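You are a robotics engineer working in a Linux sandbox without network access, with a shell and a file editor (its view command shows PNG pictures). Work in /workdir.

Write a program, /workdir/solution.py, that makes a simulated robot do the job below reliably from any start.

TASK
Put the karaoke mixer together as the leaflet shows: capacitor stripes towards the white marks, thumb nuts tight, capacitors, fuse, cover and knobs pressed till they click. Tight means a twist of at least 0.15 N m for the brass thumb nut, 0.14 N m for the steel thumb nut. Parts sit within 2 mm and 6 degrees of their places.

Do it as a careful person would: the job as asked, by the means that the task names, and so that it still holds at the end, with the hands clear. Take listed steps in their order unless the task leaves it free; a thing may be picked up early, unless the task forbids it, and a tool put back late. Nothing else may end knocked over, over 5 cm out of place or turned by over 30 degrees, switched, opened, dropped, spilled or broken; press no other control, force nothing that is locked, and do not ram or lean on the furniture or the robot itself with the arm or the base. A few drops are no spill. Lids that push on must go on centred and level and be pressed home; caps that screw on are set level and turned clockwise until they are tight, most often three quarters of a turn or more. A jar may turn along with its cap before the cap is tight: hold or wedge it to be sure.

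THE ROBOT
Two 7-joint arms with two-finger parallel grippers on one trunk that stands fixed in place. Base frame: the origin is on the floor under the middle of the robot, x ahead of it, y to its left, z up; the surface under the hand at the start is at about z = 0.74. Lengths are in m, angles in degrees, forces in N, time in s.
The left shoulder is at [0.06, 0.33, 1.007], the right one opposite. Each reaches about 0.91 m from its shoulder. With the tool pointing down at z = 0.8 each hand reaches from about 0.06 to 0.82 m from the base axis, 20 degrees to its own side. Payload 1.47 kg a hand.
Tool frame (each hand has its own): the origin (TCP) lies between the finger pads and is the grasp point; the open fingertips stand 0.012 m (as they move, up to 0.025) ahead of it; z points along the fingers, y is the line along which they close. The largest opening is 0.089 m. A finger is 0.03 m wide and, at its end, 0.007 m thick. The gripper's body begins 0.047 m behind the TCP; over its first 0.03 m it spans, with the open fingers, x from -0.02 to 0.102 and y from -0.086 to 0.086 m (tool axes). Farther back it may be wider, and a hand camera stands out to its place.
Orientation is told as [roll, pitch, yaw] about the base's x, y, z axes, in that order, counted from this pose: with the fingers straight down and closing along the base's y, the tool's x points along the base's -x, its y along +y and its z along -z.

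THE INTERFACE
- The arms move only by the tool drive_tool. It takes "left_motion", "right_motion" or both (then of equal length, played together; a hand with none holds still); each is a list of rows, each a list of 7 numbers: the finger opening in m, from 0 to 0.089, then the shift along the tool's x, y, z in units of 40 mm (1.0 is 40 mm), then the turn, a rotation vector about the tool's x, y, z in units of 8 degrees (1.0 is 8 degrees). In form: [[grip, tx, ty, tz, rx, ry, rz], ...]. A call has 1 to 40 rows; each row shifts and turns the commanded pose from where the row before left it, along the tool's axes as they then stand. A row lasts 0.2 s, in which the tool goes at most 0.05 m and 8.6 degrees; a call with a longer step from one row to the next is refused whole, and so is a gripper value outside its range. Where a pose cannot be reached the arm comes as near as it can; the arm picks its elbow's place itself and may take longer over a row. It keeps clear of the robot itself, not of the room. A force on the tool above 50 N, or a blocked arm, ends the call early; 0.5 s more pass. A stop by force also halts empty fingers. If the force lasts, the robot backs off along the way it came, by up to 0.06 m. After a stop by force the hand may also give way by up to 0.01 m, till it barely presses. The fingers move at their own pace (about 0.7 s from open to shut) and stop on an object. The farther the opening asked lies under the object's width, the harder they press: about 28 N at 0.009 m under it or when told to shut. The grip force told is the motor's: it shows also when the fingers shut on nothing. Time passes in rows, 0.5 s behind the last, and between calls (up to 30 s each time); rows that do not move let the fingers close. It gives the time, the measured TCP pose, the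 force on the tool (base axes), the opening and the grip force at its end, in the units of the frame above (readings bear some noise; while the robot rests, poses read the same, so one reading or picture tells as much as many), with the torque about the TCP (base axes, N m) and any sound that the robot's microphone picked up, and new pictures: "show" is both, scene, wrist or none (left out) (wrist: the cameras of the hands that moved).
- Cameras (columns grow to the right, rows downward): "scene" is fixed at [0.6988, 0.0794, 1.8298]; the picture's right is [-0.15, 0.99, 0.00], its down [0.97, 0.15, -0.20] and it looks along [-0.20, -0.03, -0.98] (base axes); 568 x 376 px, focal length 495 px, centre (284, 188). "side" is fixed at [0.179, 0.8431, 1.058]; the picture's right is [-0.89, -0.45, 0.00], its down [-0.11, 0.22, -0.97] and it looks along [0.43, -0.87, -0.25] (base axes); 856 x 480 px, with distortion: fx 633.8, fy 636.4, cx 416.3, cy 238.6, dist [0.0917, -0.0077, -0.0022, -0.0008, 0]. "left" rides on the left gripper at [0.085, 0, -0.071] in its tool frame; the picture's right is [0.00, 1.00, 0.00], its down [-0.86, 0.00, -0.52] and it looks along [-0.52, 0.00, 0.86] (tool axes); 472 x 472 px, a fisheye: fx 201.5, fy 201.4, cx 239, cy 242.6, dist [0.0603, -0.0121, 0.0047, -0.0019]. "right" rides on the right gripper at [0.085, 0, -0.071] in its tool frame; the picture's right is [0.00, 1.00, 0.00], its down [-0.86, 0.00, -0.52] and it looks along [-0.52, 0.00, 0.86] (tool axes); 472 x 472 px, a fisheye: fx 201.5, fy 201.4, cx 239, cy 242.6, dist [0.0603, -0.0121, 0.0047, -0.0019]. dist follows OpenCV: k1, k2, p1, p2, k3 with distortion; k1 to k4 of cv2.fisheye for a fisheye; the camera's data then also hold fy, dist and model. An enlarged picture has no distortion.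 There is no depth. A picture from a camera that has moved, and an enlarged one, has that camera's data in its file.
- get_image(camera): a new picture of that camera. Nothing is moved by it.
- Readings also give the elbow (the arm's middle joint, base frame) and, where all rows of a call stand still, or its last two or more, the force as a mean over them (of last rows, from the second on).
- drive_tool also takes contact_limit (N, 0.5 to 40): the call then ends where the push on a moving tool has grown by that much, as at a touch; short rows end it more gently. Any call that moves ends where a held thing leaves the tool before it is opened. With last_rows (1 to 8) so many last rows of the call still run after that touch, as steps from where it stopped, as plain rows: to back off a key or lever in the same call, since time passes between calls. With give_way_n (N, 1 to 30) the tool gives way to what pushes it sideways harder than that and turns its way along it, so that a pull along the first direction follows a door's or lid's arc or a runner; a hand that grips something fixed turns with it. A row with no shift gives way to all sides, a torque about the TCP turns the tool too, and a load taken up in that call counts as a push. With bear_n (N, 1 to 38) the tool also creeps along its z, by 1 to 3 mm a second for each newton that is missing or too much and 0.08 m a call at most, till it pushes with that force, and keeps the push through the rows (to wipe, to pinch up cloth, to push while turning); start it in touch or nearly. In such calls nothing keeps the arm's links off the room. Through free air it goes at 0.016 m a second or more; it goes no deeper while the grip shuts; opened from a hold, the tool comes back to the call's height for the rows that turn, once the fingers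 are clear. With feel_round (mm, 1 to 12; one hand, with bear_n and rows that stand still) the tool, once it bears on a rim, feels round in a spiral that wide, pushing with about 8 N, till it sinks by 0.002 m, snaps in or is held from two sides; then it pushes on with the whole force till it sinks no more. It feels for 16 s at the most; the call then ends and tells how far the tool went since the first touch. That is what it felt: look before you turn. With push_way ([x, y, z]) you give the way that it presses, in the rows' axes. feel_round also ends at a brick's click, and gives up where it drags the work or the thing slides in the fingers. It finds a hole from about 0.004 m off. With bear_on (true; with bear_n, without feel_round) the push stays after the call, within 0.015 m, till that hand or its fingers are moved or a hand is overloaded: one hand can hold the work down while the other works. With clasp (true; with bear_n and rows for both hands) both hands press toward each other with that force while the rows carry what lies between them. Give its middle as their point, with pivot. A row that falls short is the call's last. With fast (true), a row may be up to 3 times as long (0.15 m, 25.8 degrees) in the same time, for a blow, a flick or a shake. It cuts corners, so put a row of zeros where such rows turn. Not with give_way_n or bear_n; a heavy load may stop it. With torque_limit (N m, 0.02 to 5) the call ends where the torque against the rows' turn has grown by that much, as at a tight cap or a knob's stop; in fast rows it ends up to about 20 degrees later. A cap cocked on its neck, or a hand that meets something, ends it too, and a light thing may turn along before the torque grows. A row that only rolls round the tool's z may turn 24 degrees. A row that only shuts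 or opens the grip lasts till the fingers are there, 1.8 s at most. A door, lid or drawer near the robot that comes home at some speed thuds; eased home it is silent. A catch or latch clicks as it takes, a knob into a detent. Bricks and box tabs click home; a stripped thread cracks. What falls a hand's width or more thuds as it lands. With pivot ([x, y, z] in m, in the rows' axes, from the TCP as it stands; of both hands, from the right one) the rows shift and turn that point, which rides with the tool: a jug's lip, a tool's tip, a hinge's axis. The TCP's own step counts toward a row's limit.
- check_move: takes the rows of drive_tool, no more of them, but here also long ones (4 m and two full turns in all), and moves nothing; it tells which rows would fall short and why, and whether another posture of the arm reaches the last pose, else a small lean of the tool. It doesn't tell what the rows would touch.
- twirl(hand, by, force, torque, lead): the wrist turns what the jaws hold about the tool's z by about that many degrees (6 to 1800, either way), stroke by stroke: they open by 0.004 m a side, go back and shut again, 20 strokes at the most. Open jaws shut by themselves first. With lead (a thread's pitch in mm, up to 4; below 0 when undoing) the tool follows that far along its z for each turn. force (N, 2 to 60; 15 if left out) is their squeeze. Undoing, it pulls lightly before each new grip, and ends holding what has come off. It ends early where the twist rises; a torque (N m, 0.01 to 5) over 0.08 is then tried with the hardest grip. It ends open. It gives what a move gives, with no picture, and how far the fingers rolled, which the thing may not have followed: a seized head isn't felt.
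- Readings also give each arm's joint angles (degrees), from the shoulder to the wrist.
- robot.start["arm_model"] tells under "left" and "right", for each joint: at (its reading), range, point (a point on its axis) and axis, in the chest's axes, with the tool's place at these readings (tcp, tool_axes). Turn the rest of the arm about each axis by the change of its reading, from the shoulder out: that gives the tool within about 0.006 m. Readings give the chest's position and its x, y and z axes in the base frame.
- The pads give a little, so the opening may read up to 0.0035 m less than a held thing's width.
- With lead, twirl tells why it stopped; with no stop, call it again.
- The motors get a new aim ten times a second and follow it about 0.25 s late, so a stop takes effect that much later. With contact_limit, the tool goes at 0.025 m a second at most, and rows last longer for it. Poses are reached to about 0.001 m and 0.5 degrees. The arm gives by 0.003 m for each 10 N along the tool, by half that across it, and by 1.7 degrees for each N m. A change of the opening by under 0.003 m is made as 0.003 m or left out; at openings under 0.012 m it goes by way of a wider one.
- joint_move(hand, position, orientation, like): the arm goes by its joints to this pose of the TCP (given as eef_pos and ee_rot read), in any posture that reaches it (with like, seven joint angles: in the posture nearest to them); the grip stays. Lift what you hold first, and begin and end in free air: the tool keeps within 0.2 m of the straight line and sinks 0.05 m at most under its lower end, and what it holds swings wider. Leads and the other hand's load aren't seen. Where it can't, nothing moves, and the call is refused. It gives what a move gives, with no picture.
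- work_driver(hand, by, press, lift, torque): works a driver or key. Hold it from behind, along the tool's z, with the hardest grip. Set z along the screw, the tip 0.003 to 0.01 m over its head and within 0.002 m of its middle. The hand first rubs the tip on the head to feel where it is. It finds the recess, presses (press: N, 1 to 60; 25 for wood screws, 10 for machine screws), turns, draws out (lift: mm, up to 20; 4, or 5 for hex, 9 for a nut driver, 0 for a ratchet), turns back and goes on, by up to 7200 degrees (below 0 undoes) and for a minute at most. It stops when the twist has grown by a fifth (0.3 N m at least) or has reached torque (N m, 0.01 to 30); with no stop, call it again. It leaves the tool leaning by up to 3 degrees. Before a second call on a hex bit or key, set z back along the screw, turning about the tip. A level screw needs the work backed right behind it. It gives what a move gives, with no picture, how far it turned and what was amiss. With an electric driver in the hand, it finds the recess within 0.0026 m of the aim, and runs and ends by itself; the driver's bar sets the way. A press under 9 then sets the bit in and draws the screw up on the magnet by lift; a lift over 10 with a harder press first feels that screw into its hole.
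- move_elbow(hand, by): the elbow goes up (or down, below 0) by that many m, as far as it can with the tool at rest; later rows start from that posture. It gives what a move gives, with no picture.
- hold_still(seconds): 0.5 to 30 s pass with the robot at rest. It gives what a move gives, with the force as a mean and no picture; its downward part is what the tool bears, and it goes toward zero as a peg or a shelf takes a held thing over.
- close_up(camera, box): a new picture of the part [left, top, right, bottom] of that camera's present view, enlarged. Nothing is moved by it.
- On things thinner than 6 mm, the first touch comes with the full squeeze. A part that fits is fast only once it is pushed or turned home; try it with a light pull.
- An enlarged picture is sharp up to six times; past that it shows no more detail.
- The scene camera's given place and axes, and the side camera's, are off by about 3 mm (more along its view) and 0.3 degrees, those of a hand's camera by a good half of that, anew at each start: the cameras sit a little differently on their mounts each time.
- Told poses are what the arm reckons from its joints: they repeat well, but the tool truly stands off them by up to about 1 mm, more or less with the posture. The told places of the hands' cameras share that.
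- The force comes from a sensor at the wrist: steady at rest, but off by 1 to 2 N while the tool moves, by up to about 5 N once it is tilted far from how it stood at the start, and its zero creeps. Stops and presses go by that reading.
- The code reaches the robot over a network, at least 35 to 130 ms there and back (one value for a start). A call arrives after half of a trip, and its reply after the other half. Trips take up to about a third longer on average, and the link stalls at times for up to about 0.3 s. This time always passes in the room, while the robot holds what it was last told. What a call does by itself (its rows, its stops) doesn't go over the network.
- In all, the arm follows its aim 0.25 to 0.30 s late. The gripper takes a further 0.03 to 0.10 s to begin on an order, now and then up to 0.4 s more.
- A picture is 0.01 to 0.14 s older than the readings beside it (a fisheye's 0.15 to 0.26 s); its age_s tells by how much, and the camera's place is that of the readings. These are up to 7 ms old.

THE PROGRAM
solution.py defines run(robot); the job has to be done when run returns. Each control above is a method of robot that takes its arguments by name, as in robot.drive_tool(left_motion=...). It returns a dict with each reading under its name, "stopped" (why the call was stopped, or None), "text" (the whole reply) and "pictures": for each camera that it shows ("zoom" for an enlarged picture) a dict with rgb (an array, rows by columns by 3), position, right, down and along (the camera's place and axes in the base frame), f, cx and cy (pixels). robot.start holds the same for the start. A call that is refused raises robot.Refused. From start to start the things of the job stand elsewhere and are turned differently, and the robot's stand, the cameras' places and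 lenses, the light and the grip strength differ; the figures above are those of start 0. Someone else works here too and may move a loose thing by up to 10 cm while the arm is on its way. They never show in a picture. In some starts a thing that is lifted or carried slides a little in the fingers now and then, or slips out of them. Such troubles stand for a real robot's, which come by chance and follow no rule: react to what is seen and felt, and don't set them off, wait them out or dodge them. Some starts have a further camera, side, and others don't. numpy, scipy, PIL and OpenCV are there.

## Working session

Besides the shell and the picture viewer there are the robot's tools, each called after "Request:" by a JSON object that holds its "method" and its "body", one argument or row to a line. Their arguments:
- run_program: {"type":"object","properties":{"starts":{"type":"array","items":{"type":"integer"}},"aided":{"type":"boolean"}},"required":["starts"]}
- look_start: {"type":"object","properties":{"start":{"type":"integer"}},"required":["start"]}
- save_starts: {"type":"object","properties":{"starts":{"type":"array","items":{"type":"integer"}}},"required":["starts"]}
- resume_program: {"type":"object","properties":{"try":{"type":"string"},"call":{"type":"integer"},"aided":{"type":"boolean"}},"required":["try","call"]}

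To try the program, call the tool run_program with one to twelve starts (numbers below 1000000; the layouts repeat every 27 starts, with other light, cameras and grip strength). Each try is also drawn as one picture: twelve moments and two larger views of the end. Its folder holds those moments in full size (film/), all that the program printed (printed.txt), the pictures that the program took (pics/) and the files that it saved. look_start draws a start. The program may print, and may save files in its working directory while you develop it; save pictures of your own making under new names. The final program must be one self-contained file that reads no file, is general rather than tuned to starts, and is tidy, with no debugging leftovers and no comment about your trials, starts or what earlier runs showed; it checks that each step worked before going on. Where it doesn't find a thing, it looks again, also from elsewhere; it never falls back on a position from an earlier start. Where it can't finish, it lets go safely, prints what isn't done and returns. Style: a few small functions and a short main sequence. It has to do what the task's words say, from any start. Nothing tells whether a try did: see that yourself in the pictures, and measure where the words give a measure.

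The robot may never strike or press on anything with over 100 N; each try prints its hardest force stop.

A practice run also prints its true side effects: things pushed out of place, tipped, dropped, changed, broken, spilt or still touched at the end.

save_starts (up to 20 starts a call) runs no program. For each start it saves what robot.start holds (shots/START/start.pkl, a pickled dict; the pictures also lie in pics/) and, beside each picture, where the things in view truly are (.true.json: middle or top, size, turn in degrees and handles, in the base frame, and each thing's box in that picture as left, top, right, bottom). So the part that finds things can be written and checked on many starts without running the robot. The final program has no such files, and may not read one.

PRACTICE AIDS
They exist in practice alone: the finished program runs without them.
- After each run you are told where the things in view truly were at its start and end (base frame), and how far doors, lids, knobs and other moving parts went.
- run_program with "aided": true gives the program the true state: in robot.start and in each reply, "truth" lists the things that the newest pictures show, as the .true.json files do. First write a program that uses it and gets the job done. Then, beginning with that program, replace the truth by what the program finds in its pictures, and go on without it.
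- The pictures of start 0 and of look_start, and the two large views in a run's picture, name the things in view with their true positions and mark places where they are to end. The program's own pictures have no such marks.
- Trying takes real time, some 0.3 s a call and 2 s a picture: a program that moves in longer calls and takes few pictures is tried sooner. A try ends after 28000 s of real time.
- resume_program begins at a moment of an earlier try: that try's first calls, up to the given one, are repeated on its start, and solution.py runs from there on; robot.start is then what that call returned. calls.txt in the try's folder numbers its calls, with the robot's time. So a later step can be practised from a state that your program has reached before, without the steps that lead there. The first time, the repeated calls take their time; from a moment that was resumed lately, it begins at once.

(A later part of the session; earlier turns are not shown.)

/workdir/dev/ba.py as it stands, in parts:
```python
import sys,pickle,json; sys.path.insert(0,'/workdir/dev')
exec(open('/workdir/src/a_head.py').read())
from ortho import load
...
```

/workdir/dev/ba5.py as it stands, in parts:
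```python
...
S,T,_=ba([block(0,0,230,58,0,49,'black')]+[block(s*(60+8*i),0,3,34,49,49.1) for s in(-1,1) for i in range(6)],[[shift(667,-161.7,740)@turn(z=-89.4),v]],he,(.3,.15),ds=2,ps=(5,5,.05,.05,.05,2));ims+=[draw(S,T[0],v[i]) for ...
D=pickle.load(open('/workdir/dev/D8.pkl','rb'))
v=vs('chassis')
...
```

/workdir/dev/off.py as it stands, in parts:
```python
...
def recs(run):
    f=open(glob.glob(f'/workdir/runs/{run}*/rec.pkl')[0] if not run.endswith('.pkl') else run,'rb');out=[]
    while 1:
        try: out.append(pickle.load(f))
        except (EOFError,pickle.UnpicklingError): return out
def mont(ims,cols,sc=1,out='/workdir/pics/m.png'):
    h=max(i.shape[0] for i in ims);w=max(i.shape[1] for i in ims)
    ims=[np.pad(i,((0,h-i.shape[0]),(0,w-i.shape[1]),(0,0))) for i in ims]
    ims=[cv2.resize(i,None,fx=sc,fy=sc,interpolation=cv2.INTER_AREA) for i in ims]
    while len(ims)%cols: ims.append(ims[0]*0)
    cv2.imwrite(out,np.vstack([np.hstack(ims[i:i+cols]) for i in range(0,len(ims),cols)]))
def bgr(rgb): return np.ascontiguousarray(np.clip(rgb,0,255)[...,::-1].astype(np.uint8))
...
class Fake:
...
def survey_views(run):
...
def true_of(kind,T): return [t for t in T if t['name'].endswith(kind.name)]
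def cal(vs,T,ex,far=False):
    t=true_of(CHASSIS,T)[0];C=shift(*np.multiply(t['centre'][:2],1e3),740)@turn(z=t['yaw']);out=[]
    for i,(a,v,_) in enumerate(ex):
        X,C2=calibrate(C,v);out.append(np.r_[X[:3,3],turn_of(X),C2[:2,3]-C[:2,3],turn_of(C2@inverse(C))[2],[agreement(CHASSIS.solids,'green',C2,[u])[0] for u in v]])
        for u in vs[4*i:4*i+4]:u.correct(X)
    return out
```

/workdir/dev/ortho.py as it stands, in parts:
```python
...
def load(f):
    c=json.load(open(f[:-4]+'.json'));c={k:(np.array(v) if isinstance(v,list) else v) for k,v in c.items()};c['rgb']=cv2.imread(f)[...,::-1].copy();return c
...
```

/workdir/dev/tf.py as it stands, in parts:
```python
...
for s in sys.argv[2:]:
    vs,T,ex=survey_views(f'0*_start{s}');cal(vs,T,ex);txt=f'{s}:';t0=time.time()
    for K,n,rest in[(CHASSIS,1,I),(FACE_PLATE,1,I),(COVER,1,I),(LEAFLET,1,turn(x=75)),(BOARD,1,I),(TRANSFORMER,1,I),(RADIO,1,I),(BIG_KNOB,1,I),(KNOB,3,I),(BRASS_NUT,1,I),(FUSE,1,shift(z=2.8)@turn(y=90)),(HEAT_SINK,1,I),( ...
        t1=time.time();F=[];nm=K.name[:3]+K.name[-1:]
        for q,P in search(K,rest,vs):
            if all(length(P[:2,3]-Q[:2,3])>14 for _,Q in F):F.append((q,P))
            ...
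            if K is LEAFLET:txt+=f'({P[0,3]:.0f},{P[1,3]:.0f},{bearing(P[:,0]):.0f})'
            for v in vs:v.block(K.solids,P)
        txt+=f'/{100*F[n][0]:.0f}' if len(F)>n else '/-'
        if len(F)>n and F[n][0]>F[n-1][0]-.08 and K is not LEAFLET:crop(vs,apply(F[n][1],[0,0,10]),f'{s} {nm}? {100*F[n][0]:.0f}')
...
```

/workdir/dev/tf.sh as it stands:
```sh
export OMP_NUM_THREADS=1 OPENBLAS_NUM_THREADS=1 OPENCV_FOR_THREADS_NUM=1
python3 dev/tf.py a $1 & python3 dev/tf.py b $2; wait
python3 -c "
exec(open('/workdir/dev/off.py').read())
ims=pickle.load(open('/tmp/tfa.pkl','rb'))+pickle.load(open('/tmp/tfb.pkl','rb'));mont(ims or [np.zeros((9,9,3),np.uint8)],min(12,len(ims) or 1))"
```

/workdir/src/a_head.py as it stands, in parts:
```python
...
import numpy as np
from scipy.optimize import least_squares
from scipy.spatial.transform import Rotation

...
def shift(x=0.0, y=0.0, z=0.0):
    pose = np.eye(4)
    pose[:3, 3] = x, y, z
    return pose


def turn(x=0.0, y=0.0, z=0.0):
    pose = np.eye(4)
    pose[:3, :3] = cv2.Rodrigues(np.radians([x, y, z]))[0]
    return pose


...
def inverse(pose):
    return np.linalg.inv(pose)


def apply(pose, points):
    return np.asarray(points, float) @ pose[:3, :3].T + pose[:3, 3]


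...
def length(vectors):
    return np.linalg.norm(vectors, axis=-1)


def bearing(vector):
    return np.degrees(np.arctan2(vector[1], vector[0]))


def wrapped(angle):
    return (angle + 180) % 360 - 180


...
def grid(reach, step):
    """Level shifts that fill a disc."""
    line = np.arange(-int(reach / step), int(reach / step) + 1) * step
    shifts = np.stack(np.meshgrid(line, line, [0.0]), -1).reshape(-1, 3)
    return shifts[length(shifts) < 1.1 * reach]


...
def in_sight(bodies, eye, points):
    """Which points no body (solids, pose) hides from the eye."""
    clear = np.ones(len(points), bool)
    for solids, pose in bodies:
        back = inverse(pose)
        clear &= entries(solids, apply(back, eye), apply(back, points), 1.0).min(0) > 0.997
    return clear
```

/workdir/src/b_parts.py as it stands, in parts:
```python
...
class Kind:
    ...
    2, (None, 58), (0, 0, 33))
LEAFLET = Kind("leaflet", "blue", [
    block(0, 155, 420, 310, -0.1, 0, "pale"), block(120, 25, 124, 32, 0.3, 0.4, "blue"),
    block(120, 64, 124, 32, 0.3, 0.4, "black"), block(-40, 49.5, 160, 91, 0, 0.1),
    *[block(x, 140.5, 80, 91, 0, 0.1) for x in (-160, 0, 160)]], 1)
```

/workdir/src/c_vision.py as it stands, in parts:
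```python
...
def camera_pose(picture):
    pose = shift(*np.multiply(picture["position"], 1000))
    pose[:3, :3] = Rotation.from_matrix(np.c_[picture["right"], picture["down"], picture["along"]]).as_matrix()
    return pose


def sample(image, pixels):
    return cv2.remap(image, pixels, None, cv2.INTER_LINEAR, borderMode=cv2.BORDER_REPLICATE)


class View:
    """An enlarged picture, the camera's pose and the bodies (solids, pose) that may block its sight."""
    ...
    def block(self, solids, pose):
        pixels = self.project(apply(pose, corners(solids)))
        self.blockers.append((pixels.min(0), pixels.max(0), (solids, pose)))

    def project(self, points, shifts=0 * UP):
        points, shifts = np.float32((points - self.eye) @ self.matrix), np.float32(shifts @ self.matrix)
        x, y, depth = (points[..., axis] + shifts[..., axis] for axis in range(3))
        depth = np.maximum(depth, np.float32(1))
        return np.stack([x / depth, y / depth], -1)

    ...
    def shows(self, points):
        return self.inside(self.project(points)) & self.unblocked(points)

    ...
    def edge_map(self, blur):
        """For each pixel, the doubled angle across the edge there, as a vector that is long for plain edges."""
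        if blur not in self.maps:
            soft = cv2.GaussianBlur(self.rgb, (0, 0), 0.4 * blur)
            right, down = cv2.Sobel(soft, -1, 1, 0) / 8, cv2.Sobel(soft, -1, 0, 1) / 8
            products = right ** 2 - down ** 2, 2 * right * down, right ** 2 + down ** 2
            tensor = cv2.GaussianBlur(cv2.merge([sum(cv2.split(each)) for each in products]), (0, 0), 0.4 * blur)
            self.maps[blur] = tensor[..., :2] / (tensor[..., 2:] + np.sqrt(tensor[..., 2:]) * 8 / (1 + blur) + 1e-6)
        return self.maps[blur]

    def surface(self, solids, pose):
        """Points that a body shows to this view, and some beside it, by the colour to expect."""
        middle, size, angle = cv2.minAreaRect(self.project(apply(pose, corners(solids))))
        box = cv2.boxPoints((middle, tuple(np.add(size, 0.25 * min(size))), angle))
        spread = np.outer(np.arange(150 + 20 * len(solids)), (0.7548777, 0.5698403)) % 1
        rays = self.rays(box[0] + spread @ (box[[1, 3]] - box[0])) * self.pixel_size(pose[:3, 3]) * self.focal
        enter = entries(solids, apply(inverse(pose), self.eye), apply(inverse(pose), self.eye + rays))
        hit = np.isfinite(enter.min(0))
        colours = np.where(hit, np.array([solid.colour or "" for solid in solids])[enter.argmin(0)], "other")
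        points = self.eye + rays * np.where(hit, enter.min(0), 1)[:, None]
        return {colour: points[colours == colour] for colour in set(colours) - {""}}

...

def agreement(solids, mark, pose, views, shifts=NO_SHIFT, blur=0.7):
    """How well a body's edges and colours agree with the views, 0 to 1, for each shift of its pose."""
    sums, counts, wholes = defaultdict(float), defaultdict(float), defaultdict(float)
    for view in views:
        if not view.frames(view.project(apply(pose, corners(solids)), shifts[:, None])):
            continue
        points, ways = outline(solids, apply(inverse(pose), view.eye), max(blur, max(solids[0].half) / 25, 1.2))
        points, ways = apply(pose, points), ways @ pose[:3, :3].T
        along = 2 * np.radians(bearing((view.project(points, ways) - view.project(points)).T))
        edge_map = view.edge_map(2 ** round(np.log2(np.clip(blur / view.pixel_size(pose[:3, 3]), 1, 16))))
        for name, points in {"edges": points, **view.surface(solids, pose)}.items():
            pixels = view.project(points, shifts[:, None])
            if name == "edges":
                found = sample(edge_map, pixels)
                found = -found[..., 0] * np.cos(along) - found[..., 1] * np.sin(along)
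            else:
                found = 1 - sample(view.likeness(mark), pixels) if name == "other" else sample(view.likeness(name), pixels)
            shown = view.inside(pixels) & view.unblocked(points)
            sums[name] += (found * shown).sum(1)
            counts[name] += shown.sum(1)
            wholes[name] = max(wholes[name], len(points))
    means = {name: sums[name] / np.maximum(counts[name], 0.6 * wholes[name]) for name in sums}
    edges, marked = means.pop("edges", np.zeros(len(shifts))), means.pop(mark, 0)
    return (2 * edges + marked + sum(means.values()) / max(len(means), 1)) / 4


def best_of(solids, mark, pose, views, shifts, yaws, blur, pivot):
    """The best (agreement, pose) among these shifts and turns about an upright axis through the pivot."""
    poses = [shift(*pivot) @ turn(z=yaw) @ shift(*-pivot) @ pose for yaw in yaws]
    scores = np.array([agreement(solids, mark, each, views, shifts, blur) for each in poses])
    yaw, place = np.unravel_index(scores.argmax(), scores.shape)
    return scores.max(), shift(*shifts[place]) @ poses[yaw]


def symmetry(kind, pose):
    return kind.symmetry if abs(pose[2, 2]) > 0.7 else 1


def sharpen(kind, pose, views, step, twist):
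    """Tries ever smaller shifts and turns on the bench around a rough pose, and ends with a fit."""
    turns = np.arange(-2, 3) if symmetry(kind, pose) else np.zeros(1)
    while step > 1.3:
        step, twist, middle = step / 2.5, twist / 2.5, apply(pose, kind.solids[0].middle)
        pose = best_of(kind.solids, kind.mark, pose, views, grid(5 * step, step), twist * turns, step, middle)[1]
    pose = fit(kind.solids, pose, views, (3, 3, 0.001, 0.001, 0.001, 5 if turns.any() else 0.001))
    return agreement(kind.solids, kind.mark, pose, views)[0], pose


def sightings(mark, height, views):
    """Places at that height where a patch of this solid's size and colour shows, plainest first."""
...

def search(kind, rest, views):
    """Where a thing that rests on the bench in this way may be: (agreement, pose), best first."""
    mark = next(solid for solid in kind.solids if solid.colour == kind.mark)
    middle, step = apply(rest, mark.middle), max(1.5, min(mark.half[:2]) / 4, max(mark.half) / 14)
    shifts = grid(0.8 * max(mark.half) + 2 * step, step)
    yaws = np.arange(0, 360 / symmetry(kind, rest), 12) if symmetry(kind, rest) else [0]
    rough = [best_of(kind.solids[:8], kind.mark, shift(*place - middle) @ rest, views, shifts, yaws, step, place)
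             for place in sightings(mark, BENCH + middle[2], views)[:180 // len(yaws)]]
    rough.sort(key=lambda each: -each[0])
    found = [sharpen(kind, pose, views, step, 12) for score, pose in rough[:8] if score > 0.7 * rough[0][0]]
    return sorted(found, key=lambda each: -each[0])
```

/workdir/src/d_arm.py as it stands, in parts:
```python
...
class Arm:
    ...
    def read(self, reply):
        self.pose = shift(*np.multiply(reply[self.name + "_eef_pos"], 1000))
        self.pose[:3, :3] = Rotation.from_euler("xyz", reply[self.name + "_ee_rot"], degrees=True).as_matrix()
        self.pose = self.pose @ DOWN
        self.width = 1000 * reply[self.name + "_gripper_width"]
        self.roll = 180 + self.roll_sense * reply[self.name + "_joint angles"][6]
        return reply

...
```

View /workdir/pics/m.png

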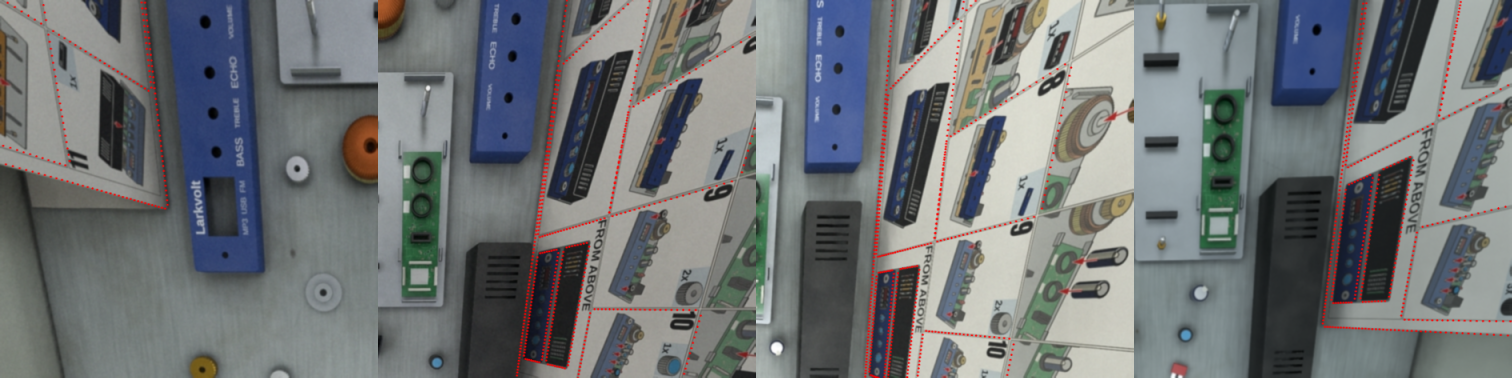

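```bash
cd /workdir && python3 - <<'EOF'
s=open('/workdir/src/b_parts.py').read()
s=s[:s.index('LEAFLET =')]+'''LEAFLET = Kind("leaflet", "blue", [
    block(0, 50.5, 420, 95, -0.1, 0, "pale"), block(120, 28, 124, 32, 0.3, 0.4, "blue"),
    block(120, 67, 124, 32, 0.3, 0.4, "black"), block(-40, 52.5, 160, 91, 0.1, 0.2),
    block(-160, 52.5, 80, 91, 0.1, 0.2)], 1)
'''
open('/workdir/src/b_parts.py','w').write(s)
s=open('/workdir/src/c_vision.py').read()
s=s[:s.index('def search')]+'''def search(kind, rest, views, vacant):
    """Where a thing that rests on the bench in this way may be: (agreement, pose), best first."""
    mark = next(solid for solid in kind.solids if solid.colour == kind.mark)
    middle, step = apply(rest, mark.middle), max(1.5, min(mark.half[:2]) / 4, max(mark.half) / 14)
    shifts = grid(0.8 * max(mark.half) + 2 * step, step)
    yaws = np.arange(0, 360 / symmetry(kind, rest), 12) if symmetry(kind, rest) else [0]
    yaws = np.arange(-24, 25, 4) if kind is LEAFLET else yaws
    places = [place for place in sightings(mark, BENCH + middle[2], views) if vacant(place)]
    rough = [best_of(kind.solids[:8], kind.mark, shift(*place - middle) @ rest, views, shifts, yaws, step, place)
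             for place in places[:150 // len(yaws)]]
    rough = sorted((each for each in rough if vacant(each[1][:3, 3])), key=lambda each: -each[0])
    found = [sharpen(kind, pose, views, step, 12) for score, pose in rough[:8] if score > 0.7 * rough[0][0]]
    return sorted(found, key=lambda each: -each[0])
'''
open('/workdir/src/c_vision.py','w').write(s)
s=open('/workdir/dev/tf.py').read()
s=s.replace("turn(x=75))","turn(z=-90)@turn(x=75))").replace("search(K,rest,vs)","search(K,rest,vs,vacant)").replace("t0=time.time()\n","t0=time.time();B=[]\n    vacant=lambda p:in_sight(B,p+500*UP,np.array([[*p[:2],739]]))[0]\n",1)
s=s.replace("            for v in vs:v.block(K.solids,P)\n","""            B.append((K.solids,P))
            if K is LEAFLET:B[-1:]=[([block(0,-560,3000,400,-9,0),block(0,340,3000,400,0,900)],P@turn(x=-75)),([block(0,158,420,316,-100,0)],P)]
            for v in vs:v.block(*B[-1])
""")
open('/workdir/dev/tf.py','w').write(s)
EOF
sh dev/tf.sh "109 110 111 112 113 114" "115 116 117 118 119 120"
```

```text
115: chas 79/- face 86/- covr 75/49 leat 72(715,-127,-92)/- tond 68/- trar 88/- rade 84/- silb 77/66 blab 89 89 85/- brat 81/- fuse 80/- heak 74/50 capr 81 57/55 clac 80/61 stet 67 60/47 26s
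109: chas 79/- face 87/44 covr 73/43 leat 74(815,-81,-90)/- tond 74/- trar 86/- rade 85/- silb 82/66 blab 89 85 84/- brat 77/- fuse 84/- heak 57!(296,-177)/53 capr 76 71/54 clac 78/59 stet 77 72/- 27s
116: chas 61/- face 83/- covr 76/43 leat 65(815,29,-90)/46 tond 75/- trar 89/- rade 64/48 silb 85/67 blab 86 86 84/- brat 83/- fuse 77/- heak 57!(338,-108)/56 capr 73 66/52 clac 73/60 stet 69 69/56 25s
110: chas 75/- face 84/45 covr 76/50 leat 61(818,-10,-88)/52 tond 76/- trar 85/- rade 57/47 silb 85/66 blab 84 83 83/- brat 83/- fuse 76/- heak 79/53 capr 70 62/54 clac 79/71 stet 76 67/59 27s
117: chas 73!(5,1)/- face 79/- covr 78/- leat 61(858,-16,-88)/46 tond 74/- trar 90/- rade 85/- silb 85/69 blab 87!(5,0) 83 81/- brat 83/- fuse 75!(4,-1)/- heak 73/63 capr 76!(4,0) 70/61 clac 77/59 stet 82 68/- 26s
111: chas 78/- face 75/- covr 82/47 leat 71(774,-105,-90)/- tond 75/- trar 87/- rade 92/- silb 83/72 blab 90 89 89/- brat 86/- fuse 81/- heak 75/57 capr 71 70/63 clac 81/66 stet 77 74/- 25s
112: chas 76/- face 86/44 covr 79/- leat 72(812,-93,-90)/- tond 76/- trar 83/- rade 85/- silb 77/65 blab 89 86 84/- brat 84/- fuse 80/- heak 67/55 capr 79 75/61 clac 84/73 stet 75 71/- 25s
118: chas 75/- face 84/- covr 74/51 leat 75(768,-191,-92)/- tond 72/- trar 85/- rade 82/- silb 79/68 blab 88 86 84/- brat 81/- fuse 66/- heak 70/49 capr 79 72/61 clac 79/66 stet 79 76/- 27s
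113: chas 82/- face 84/44 covr 78/46 leat 70(714,-34,-88)/53 tond 65/- trar 92/- rade 87/- silb 80/61 blab 87 85 84/- brat 80/- fuse 84/- heak 81/58 capr 74 74/54 clac 88/57 stet 77 59!(814,0)/58 25s
119: chas 78/- face 83/- covr 67/58 leat 77(718,-69,-90)/60 tond 60/- trar 90/- rade 83/- silb 75/65 blab 85 85 81/- brat 87/- fuse 76/- heak 61!(246,139)/56 capr 75 67/65 clac 81/66 stet 76 70/- 24s
120: chas 75/- face 85/- covr 77/- leat 75(823,-85,-90)/- tond 79/- trar 85/- rade 85/- silb 91/67 blab 89 89 87/- brat 85/- fuse 78/- heak 79/57 capr 78 70/61 clac 80/61 stet 77 71/50 23s
114: chas 76/- face 85/- covr 81/- leat 75(808,-60,-90)/- tond 78/- trar 90/- rade 85/- silb 81/71 blab 89 88 87/- brat 85/- fuse 80/- heak 75/57 capr 74 73/52 clac 75/60 stet 74 69/- 24s
```

View /workdir/pics/m.png

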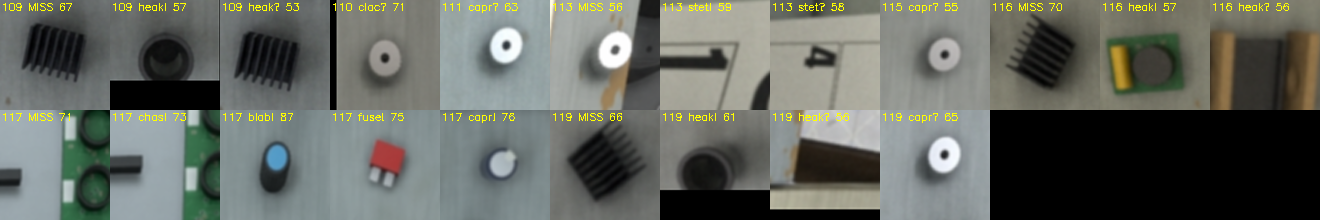

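```bash
cd /workdir && python3 - <<'EOF'
s=open('/workdir/src/c_vision.py').read()
a=s.index('        if blur not in self.maps:');b=s.index('    def surface')
s=s[:a]+'''        if blur not in self.maps and blur > 1:
            self.maps[blur] = np.clip(cv2.GaussianBlur(self.edge_map(1), (0, 0), 0.5 * blur) * blur ** 0.6, -1, 1)
        elif blur not in self.maps:
            right, down = cv2.Sobel(self.rgb, -1, 1, 0) / 8, cv2.Sobel(self.rgb, -1, 0, 1) / 8
            products = right ** 2 - down ** 2, 2 * right * down, right ** 2 + down ** 2
            cos, sin, strength = (sum(cv2.split(each)) for each in products)
            strength = cv2.dilate(strength, np.ones((3, 3)))[..., None]
            self.maps[blur] = cv2.merge([cos, sin]) / (strength + 2 * np.sqrt(strength) + 1)
        return self.maps[blur]

'''+s[b:]
s=s.replace("blur=0.7)","blur=0.3)")
s=s.replace('''views, shifts, yaws, step, place)
             for place in places[:150 // len(yaws)]]''','''views, shifts, some, step, place)
             for place in places[:150 // len(yaws)] for some in np.array_split(yaws, 1 + len(yaws) // 6)]''').replace("rough[:8] if score > 0.7","rough[:12] if score > 0.7")
open('/workdir/src/c_vision.py','w').write(s)
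EOF
sh dev/tf.sh "109 110 111 112 113 114" "115 116 117 118 119 120" | sed 's/(...,.\{1,4\},-..)//'
```

```text
115: chas 70/- face 82/- covr 72/35 leat 64/57 tond 59/38 trar 80/- rade 79/- silb 69/58 blab 86 85 80/- brat 73/- fuse 74/56 heak 68/43 capr 76/- clac 71/53 stet 58 52/48 23s
109: chas 69/- face 84/38 covr 65/39 leat 59/46 tond 66/46 trar 80/- rade 79/- silb 66/59 blab 83 81 71/- brat 70/- fuse 80/64 heak 62/60 capr 69 64/47 clac 70/49 stet 70 64/54 24s
116: chas 51/24 face 81/- covr 71/44 leat 59/46 tond 72/48 trar 83/- rade 57/46 silb 71/60 blab 83 83 75/- brat 81/- fuse 74/57 heak 66/55 capr 68 61/40 clac 64/54 stet 63 62/53 23s
110: chas 65/- face 80/40 covr 69/47 leat 50/46 tond 72/55 trar 82/- rade 49/45 silb 74/59 blab 80 75 75/- brat 78/- fuse 71/63 heak 73/- capr 64 54/47 clac 71/63 stet 70 61/47 25s
117: chas 65!(6,1)/- face 77/- covr 72/- leat 54/45 tond 70/52 trar 86/- rade 81/- silb 70/62 blab 79!(5,0) 78 71/- brat 80/- fuse 71!(4,-1)/56 heak 66/56 capr 64 63!(4,0)/52 clac 69/51 stet 73 62/- 23s
111: chas 68/- face 73/41 covr 77/44 leat 62/48 tond 67/47 trar 73/- rade 86/- silb 68/60 blab 83 83 80/- brat 80/- fuse 77/59 heak 66/64 capr 56 55/54 clac 73/57 stet 70 67/49 22s
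118: chas 67/- face 78/43 covr 71/45 leat 66/60 tond 64/45 trar 77/- rade 78/- silb 66/64 blab 85 83 79/- brat 78/- fuse 60/51 heak 65/47 capr 74 65/- clac 72/56 stet 71 68/- 24s
112: chas 67/42 face 80/60 covr 77/- leat 62/- tond 67/47 trar 73/- rade 79/- silb 66/58 blab 85 79 75/- brat 77/- fuse 77/55 heak 63/59 capr 70 66/51 clac 71/61 stet 67 58/45 24s
119: chas 69/35 face 75/38 covr 60/- leat 67/- tond 52/37 trar 84/- rade 80/- silb 65/58 blab 82 82 74/- brat 81/- fuse 74/61 heak 62!(1007,84)/62 capr 68 57/54 clac 73/59 stet 68 64/47 23s
113: chas 69/- face 74/40 covr 74/45 leat 61/49 tond 55/40 trar 85/- rade 84/- silb 65/53 blab 83 73 73/- brat 67/- fuse 79/64 heak 73/54 capr 67 65/- clac 80/51 stet 69 54!(771,0)/54 26s
120: chas 63/- face 79/61 covr 69/- leat 64/47 tond 74/50 trar 77/- rade 79/- silb 71/59 blab 84 83 83/- brat 80/- fuse 74/63 heak 72/60 capr 71 60/52 clac 72/52 stet 69 65/48 26s
114: chas 68/- face 76/58 covr 74/- leat 65/48 tond 72/49 trar 84/- rade 81/- silb 68/63 blab 85 83 79/- brat 82/- fuse 77/64 heak 70/60 capr 65 62/47 clac 67/52 stet 66 63/51 26s
```

View /workdir/pics/m.png

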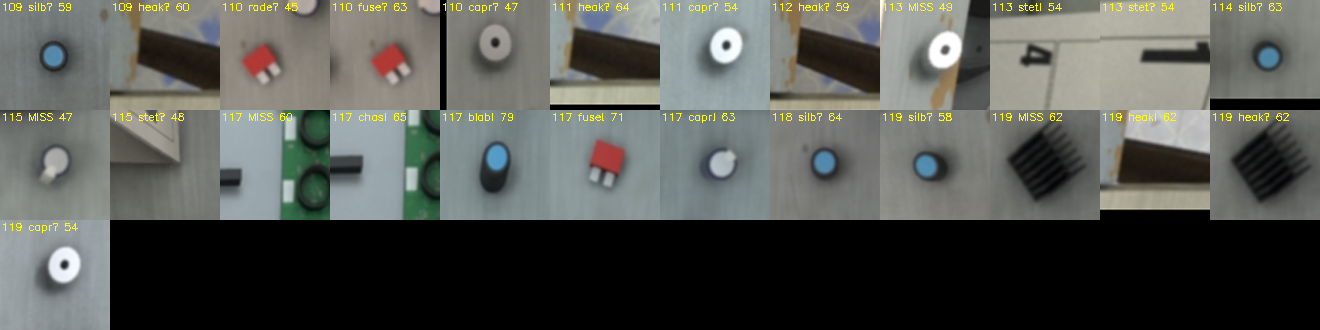

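```bash
cd /workdir && python3 - <<'EOF'
exec(open('/workdir/dev/off.py').read())
for s in range(109,121):
    R=recs(f'014_start{s}');f=Fake(R);A={n:Arm(f,n) for n in('left','right')};o=[]
    for name,k,r in R[1:]:
        if name=='drive_tool':
            for a in A.values():a.read(r)
            ex=[l for l in r['text'].split('\n') if not l.startswith(('time','left_','right_','chest'))]
            if ex:print(s,ex)
            if s==117:print('  ',A['right'].pose[:3,3],r['right_ee_rot'],r['right_joint angles'],r['time_s'])
        else:
            a=A[k['camera']];d=inverse(a.pose@a.mount)@camera_pose(r['pictures']['zoom']);o.append(round(length(d[:3,3]),1))
    print(s,max(o),end='; ')
print([k for k in r if k!='truth'],r['text'],{k:v for k,v in r['pictures']['zoom'].items() if k!='rgb'})
vs,T,ex=survey_views('014_start117');print(cal(vs,T,ex))
EOF
```

```text
109 ["left joints allow a turn about the tool's z of: [70.0, -270.0]"]
109 ["left joints allow a turn about the tool's z of: [50.0, -310.0]"]
109 ["left joints allow a turn about the tool's z of: [160.0, -200.0]"]
109 ["left joints allow a turn about the tool's z of: [80.0, -280.0]"]
109 ["left joints allow a turn about the tool's z of: [60.0, -300.0]"]
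109 ["right joints allow a turn about the tool's z of: [270.0, -80.0]"]
109 ["right joints allow a turn about the tool's z of: [340.0, -30.0]"]
109 ["right joints allow a turn about the tool's z of: [230.0, -140.0]"]
109 ["right joints allow a turn about the tool's z of: [290.0, -70.0]"]
109 ["right joints allow a turn about the tool's z of: [300.0, -50.0]"]
109 1.9; 110 ["left joints allow a turn about the tool's z of: [70.0, -270.0]"]
110 ["left joints allow a turn about the tool's z of: [50.0, -320.0]"]
110 ["left joints allow a turn about the tool's z of: [160.0, -210.0]"]
110 ["left joints allow a turn about the tool's z of: [80.0, -280.0]"]
110 ["left joints allow a turn about the tool's z of: [60.0, -300.0]"]
110 ["right joints allow a turn about the tool's z of: [270.0, -80.0]"]
110 ["right joints allow a turn about the tool's z of: [340.0, -30.0]"]
110 ["right joints allow a turn about the tool's z of: [230.0, -140.0]"]
110 ["right joints allow a turn about the tool's z of: [290.0, -70.0]"]
110 ["right joints allow a turn about the tool's z of: [300.0, -50.0]"]
110 1.1; 111 ["left joints allow a turn about the tool's z of: [70.0, -270.0]"]
111 ["left joints allow a turn about the tool's z of: [60.0, -320.0]"]
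111 ["left joints allow a turn about the tool's z of: [170.0, -210.0]"]
111 ["left joints allow a turn about the tool's z of: [80.0, -290.0]"]
111 ["left joints allow a turn about the tool's z of: [60.0, -300.0]"]
111 ["right joints allow a turn about the tool's z of: [270.0, -80.0]"]
111 ["right joints allow a turn about the tool's z of: [350.0, -30.0]"]
111 ["right joints allow a turn about the tool's z of: [240.0, -140.0]"]
111 ["right joints allow a turn about the tool's z of: [290.0, -70.0]"]
111 ["right joints allow a turn about the tool's z of: [300.0, -50.0]"]
111 1.2; 112 ["left joints allow a turn about the tool's z of: [70.0, -270.0]"]
112 ["left joints allow a turn about the tool's z of: [60.0, -310.0]"]
112 ["left joints allow a turn about the tool's z of: [170.0, -200.0]"]
112 ["left joints allow a turn about the tool's z of: [80.0, -280.0]"]
112 ["left joints allow a turn about the tool's z of: [60.0, -300.0]"]
112 ["right joints allow a turn about the tool's z of: [270.0, -80.0]"]
112 ["right joints allow a turn about the tool's z of: [350.0, -30.0]"]
112 ["right joints allow a turn about the tool's z of: [240.0, -140.0]"]
112 ["right joints allow a turn about the tool's z of: [290.0, -70.0]"]
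112 ["right joints allow a turn about the tool's z of: [300.0, -50.0]"]
112 1.5; 113 ["left joints allow a turn about the tool's z of: [120.0, -270.0]"]
113 ['left hand out of reach, approached as far as the arm can: row 5 (row 5: the arm would meet the other arm; short by 0.027 m and 6.0 degrees)', "left joints allow a turn about the tool's z of: [40.0, -120.0]"]
113 ['left hand out of reach, approached as far as the arm can: row 1 (row 1: the arm would meet the other arm; short by 0.001 m and 3.0 degrees)', "left joints allow a turn about the tool's z of: [0.0, -40.0]"]
113 ["left joints allow a turn about the tool's z of: [70.0, -290.0]"]
113 ["left joints allow a turn about the tool's z of: [50.0, -300.0]"]
113 ["right joints allow a turn about the tool's z of: [270.0, -70.0]"]
113 ["right joints allow a turn about the tool's z of: [330.0, -80.0]"]
113 ["right joints allow a turn about the tool's z of: [220.0, -190.0]"]
113 ["right joints allow a turn about the tool's z of: [270.0, -90.0]"]
113 ["right joints allow a turn about the tool's z of: [300.0, -60.0]"]
113 1.5; 114 ["left joints allow a turn about the tool's z of: [70.0, -270.0]"]
114 ["left joints allow a turn about the tool's z of: [60.0, -310.0]"]
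114 ["left joints allow a turn about the tool's z of: [170.0, -200.0]"]
114 ["left joints allow a turn about the tool's z of: [80.0, -280.0]"]
114 ["left joints allow a turn about the tool's z of: [60.0, -300.0]"]
114 ["right joints allow a turn about the tool's z of: [270.0, -120.0]"]
114 ["right joints allow a turn about the tool's z of: [300.0, -70.0]"]
114 ["right joints allow a turn about the tool's z of: [190.0, -180.0]"]
114 ["right joints allow a turn about the tool's z of: [260.0, -120.0]"]
114 ["right joints allow a turn about the tool's z of: [280.0, -80.0]"]
114 2.2; 115 ["left joints allow a turn about the tool's z of: [70.0, -270.0]"]
115 ["left joints allow a turn about the tool's z of: [70.0, -310.0]"]
115 ["left joints allow a turn about the tool's z of: [180.0, -200.0]"]
115 ["left joints allow a turn about the tool's z of: [80.0, -280.0]"]
115 ["left joints allow a turn about the tool's z of: [60.0, -300.0]"]
115 ["right joints allow a turn about the tool's z of: [270.0, -80.0]"]
115 ["right joints allow a turn about the tool's z of: [350.0, -30.0]"]
115 ["right joints allow a turn about the tool's z of: [240.0, -140.0]"]
115 ["right joints allow a turn about the tool's z of: [290.0, -70.0]"]
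115 ["right joints allow a turn about the tool's z of: [300.0, -50.0]"]
115 1.8; 116 ["left joints allow a turn about the tool's z of: [70.0, -270.0]"]
116 ["left joints allow a turn about the tool's z of: [60.0, -330.0]"]
116 ["left joints allow a turn about the tool's z of: [170.0, -220.0]"]
116 ["left joints allow a turn about the tool's z of: [80.0, -280.0]"]
116 ["left joints allow a turn about the tool's z of: [60.0, -300.0]"]
116 ["right joints allow a turn about the tool's z of: [270.0, -120.0]"]
116 ["right joints allow a turn about the tool's z of: [300.0, -70.0]"]
116 ["right joints allow a turn about the tool's z of: [190.0, -180.0]"]
116 ["right joints allow a turn about the tool's z of: [260.0, -120.0]"]
116 ["right joints allow a turn about the tool's z of: [290.0, -80.0]"]
116 1.3; 117 ["left joints allow a turn about the tool's z of: [70.0, -270.0]"]
   [ 573.5 -286.7  992.9] [-0.1, 0.1, 0.0] [116.7, -41.4, -89.6, 100.4, -41.8, 82.6, -146.2] 2.4
117 ['left hand out of reach, approached as far as the arm can: row 8 (row 8: the arm is stretched; short by 0.006 m and 1.0 degrees)', "left joints allow a turn about the tool's z of: [50.0, -310.0]"]
   [ 573.4 -286.7  993. ] [-0.1, 0.0, 0.1] [116.6, -41.4, -89.6, 100.4, -41.8, 82.6, -146.2] 4.7
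117 ['left hand out of reach, approached as far as the arm can: row 7 (row 7: the arm is stretched; short by 0.003 m and 4.0 degrees)', "left joints allow a turn about the tool's z of: [100.0, -260.0]"]
   [ 573.5 -286.7  992.9] [-0.1, 0.1, 0.0] [116.7, -41.4, -89.6, 100.4, -41.8, 82.6, -146.2] 6.8
117 ["left joints allow a turn about the tool's z of: [90.0, -280.0]"]
   [ 573.6 -286.6  992.9] [-0.1, 0.1, 0.0] [116.7, -41.4, -89.6, 100.4, -41.8, 82.6, -146.2] 9.8
117 ["left joints allow a turn about the tool's z of: [60.0, -300.0]"]
   [ 573.5 -286.5  992.9] [-0.1, 0.1, 0.1] [116.7, -41.4, -89.6, 100.4, -41.8, 82.6, -146.2] 12.2
117 ["right joints allow a turn about the tool's z of: [270.0, -120.0]"]
   [ 479.8 -149.9  949.8] [-0.1, 0.2, -59.8] [114.2, -22.2, -83.8, 120.2, -24.3, 64.6, -78.2] 15.2
117 ["right joints allow a turn about the tool's z of: [330.0, -40.0]"]
   [686.5 -32.  860.3] [0.0, -0.2, -20.2] [32.4, 54.5, -13.8, 53.9, 11.7, 72.6, -139.1] 18.7
117 ["right joints allow a turn about the tool's z of: [220.0, -150.0]"]
   [686.5 -30.4 860.8] [0.2, -0.1, -129.8] [39.7, 57.6, -30.0, 52.2, 25.5, 75.5, -34.4] 22.4
117 ["right joints allow a turn about the tool's z of: [290.0, -80.0]"]
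   [ 639.1 -265.8 1059.6] [0.1, 15.2, -90.3] [23.6, 23.6, -31.9, 75.3, 27.4, 86.4, -98.2] 24.9
117 ["right joints allow a turn about the tool's z of: [300.0, -60.0]"]
   [ 640.9 -534.9 1058.9] [-0.3, 14.8, -90.0] [-12.1, 44.2, -32.1, 41.4, 34.8, 106.5, -120.2] 27.4
117 1.6; 118 ["left joints allow a turn about the tool's z of: [70.0, -270.0]"]
118 ["left joints allow a turn about the tool's z of: [60.0, -310.0]"]
118 ["left joints allow a turn about the tool's z of: [170.0, -200.0]"]
118 ["left joints allow a turn about the tool's z of: [80.0, -280.0]"]
118 ["left joints allow a turn about the tool's z of: [60.0, -300.0]"]
118 ["right joints allow a turn about the tool's z of: [270.0, -80.0]"]
118 ["right joints allow a turn about the tool's z of: [350.0, -30.0]"]
118 ["right joints allow a turn about the tool's z of: [240.0, -140.0]"]
118 ["right joints allow a turn about the tool's z of: [290.0, -70.0]"]
118 ["right joints allow a turn about the tool's z of: [300.0, -50.0]"]
118 1.3; 119 ["left joints allow a turn about the tool's z of: [70.0, -270.0]"]
119 ["left joints allow a turn about the tool's z of: [90.0, -320.0]"]
119 ["left joints allow a turn about the tool's z of: [180.0, -210.0]"]
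119 ["left joints allow a turn about the tool's z of: [80.0, -280.0]"]
119 ["left joints allow a turn about the tool's z of: [60.0, -300.0]"]
119 ["right joints allow a turn about the tool's z of: [270.0, -80.0]"]
119 ["right joints allow a turn about the tool's z of: [350.0, -40.0]"]
119 ["right joints allow a turn about the tool's z of: [240.0, -150.0]"]
119 ["right joints allow a turn about the tool's z of: [290.0, -70.0]"]
119 ["right joints allow a turn about the tool's z of: [300.0, -50.0]"]
119 1.2; 120 ["left joints allow a turn about the tool's z of: [70.0, -270.0]"]
120 ["left joints allow a turn about the tool's z of: [60.0, -310.0]"]
120 ["left joints allow a turn about the tool's z of: [170.0, -200.0]"]
120 ["left joints allow a turn about the tool's z of: [80.0, -280.0]"]
120 ["left joints allow a turn about the tool's z of: [60.0, -300.0]"]
120 ["right joints allow a turn about the tool's z of: [270.0, -80.0]"]
120 ["right joints allow a turn about the tool's z of: [350.0, -30.0]"]
120 ["right joints allow a turn about the tool's z of: [240.0, -140.0]"]
120 ["right joints allow a turn about the tool's z of: [290.0, -70.0]"]
120 ["right joints allow a turn about the tool's z of: [300.0, -50.0]"]
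120 1.6; ['stopped', 'text', '5.31 times; it has an f, cx and cy of its own', 'pictures'] 5.31 times; it has an f, cx and cy of its own {'position': array([ 0.64, -0.47,  1.15]), 'right': array([ 1., -0., -0.]), 'down': array([-0.  , -0.96,  0.28]), 'along': array([-0.  , -0.28, -0.96]), 'f': 1070.1, 'cx': -204.3, 'cy': -108.7, 'age_s': 0.222}
[array([-0.36, -0.88,  0.31,  0.03, -0.01, -0.  , -1.79, -1.3 ,  0.31,  0.62,  0.72]), array([-0.59,  1.31,  0.64, -0.02,  0.  ,  0.01, -2.27,  0.2 ,  0.81,  0.64,  0.62])]
```

```bash
cd /workdir && python3 - <<'EOF'
s=open('/workdir/src/c_vision.py').read()
s=s.replace('''def sharpen(''','''def with_stripe(pose, views):
    """The pose of a standing capacitor, turned so that its -y points at the white stripe on its rim."""
    angles = np.radians(np.arange(360))
    rim = apply(pose, [np.c_[radius * np.sin(angles), -radius * np.cos(angles), 0 * angles + 31.7] for radius in (7.8, 8.2, 8.6)])
    pattern = np.r_[-np.ones(16), np.ones(31), -np.ones(16)]
    match = np.zeros(360)
    for view in views:
        if view.shows(rim[1]).all():
            light = np.sqrt(sample(view.rgb, view.project(rim)).min(2).mean(0))
            match += correlate1d(light, pattern, mode="wrap")
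    return pose @ turn(z=match.argmax())


def sharpen(''')
s=s.replace('''    return agreement(kind.solids, kind.mark, pose, views)[0], pose
''','''    if kind is CAPACITOR and pose[2, 2] > 0.7:
        pose = with_stripe(pose, views)
    return agreement(kind.solids, kind.mark, pose, views)[0], pose
''')
open('/workdir/src/c_vision.py','w').write(s)
s=open('/workdir/src/a_head.py').read().replace('from scipy.optimize import least_squares\n','from scipy.ndimage import correlate1d\n');open('/workdir/src/a_head.py','w').write(s)
exec(open('/workdir/dev/off.py').read())
e=[]
for s in range(109,121):
    vs,T,ex=survey_views(f'014_start{s}');cal(vs,T,ex)
    for t in true_of(CAPACITOR,T):
        q,P=sharpen(CAPACITOR,shift(*np.multiply(t['centre'][:2],1e3),740),vs,4,0);e.append(round(wrapped(bearing(P[:,0])-t['yaw'])))
print(e)
D=pickle.load(open('/workdir/dev/D8.pkl','rb'));print({d['tag'] for d in D},D[0].keys());ims=[]
for d in D:
    if d['tag'].startswith('cap'):
        v=View(d['cam'],np.eye(4),[]);q,P=max((sharpen(CAPACITOR,shift(*p,740),[v],4,0) for p in((478,-311),(686,-410))),key=lambda x:x[0]);print(round(q,2),P[:2,3],round(bearing(P[:,0])))
        X,Y=np.meshgrid(np.arange(-14,14,.14),np.arange(14,-14,-.14));ims.append(bgr(sample(v.rgb,v.project(apply(P,np.dstack([X,Y,X*0+31.7]))))))
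mont(ims,len(ims))
EOF
```

```text
[5, -9, -10, 2, 6, -11, -13, 9, -8, -11, 10, -11, -10, -9, 10, -9, 12, -8, -10, -11, -10, -10, -9, 7]
{'knob', 'finger', 'brass', 'trafo', 'board', 'fuse', 'radio', 'sink', 'cap', 'chassis', 'big', 'plate', 'disc', 'steel'} dict_keys(['tag', 'cam', 'pose', 'w', 'hand', 'truth', 'P'])
0.7 [ 478.91 -309.34] -158
0.79 [ 478.24 -309.93] -158
0.76 [ 477.45 -309.09] -176
0.77 [ 476.76 -309.86] -176
0.71 [ 477.75 -311.07] -159
```

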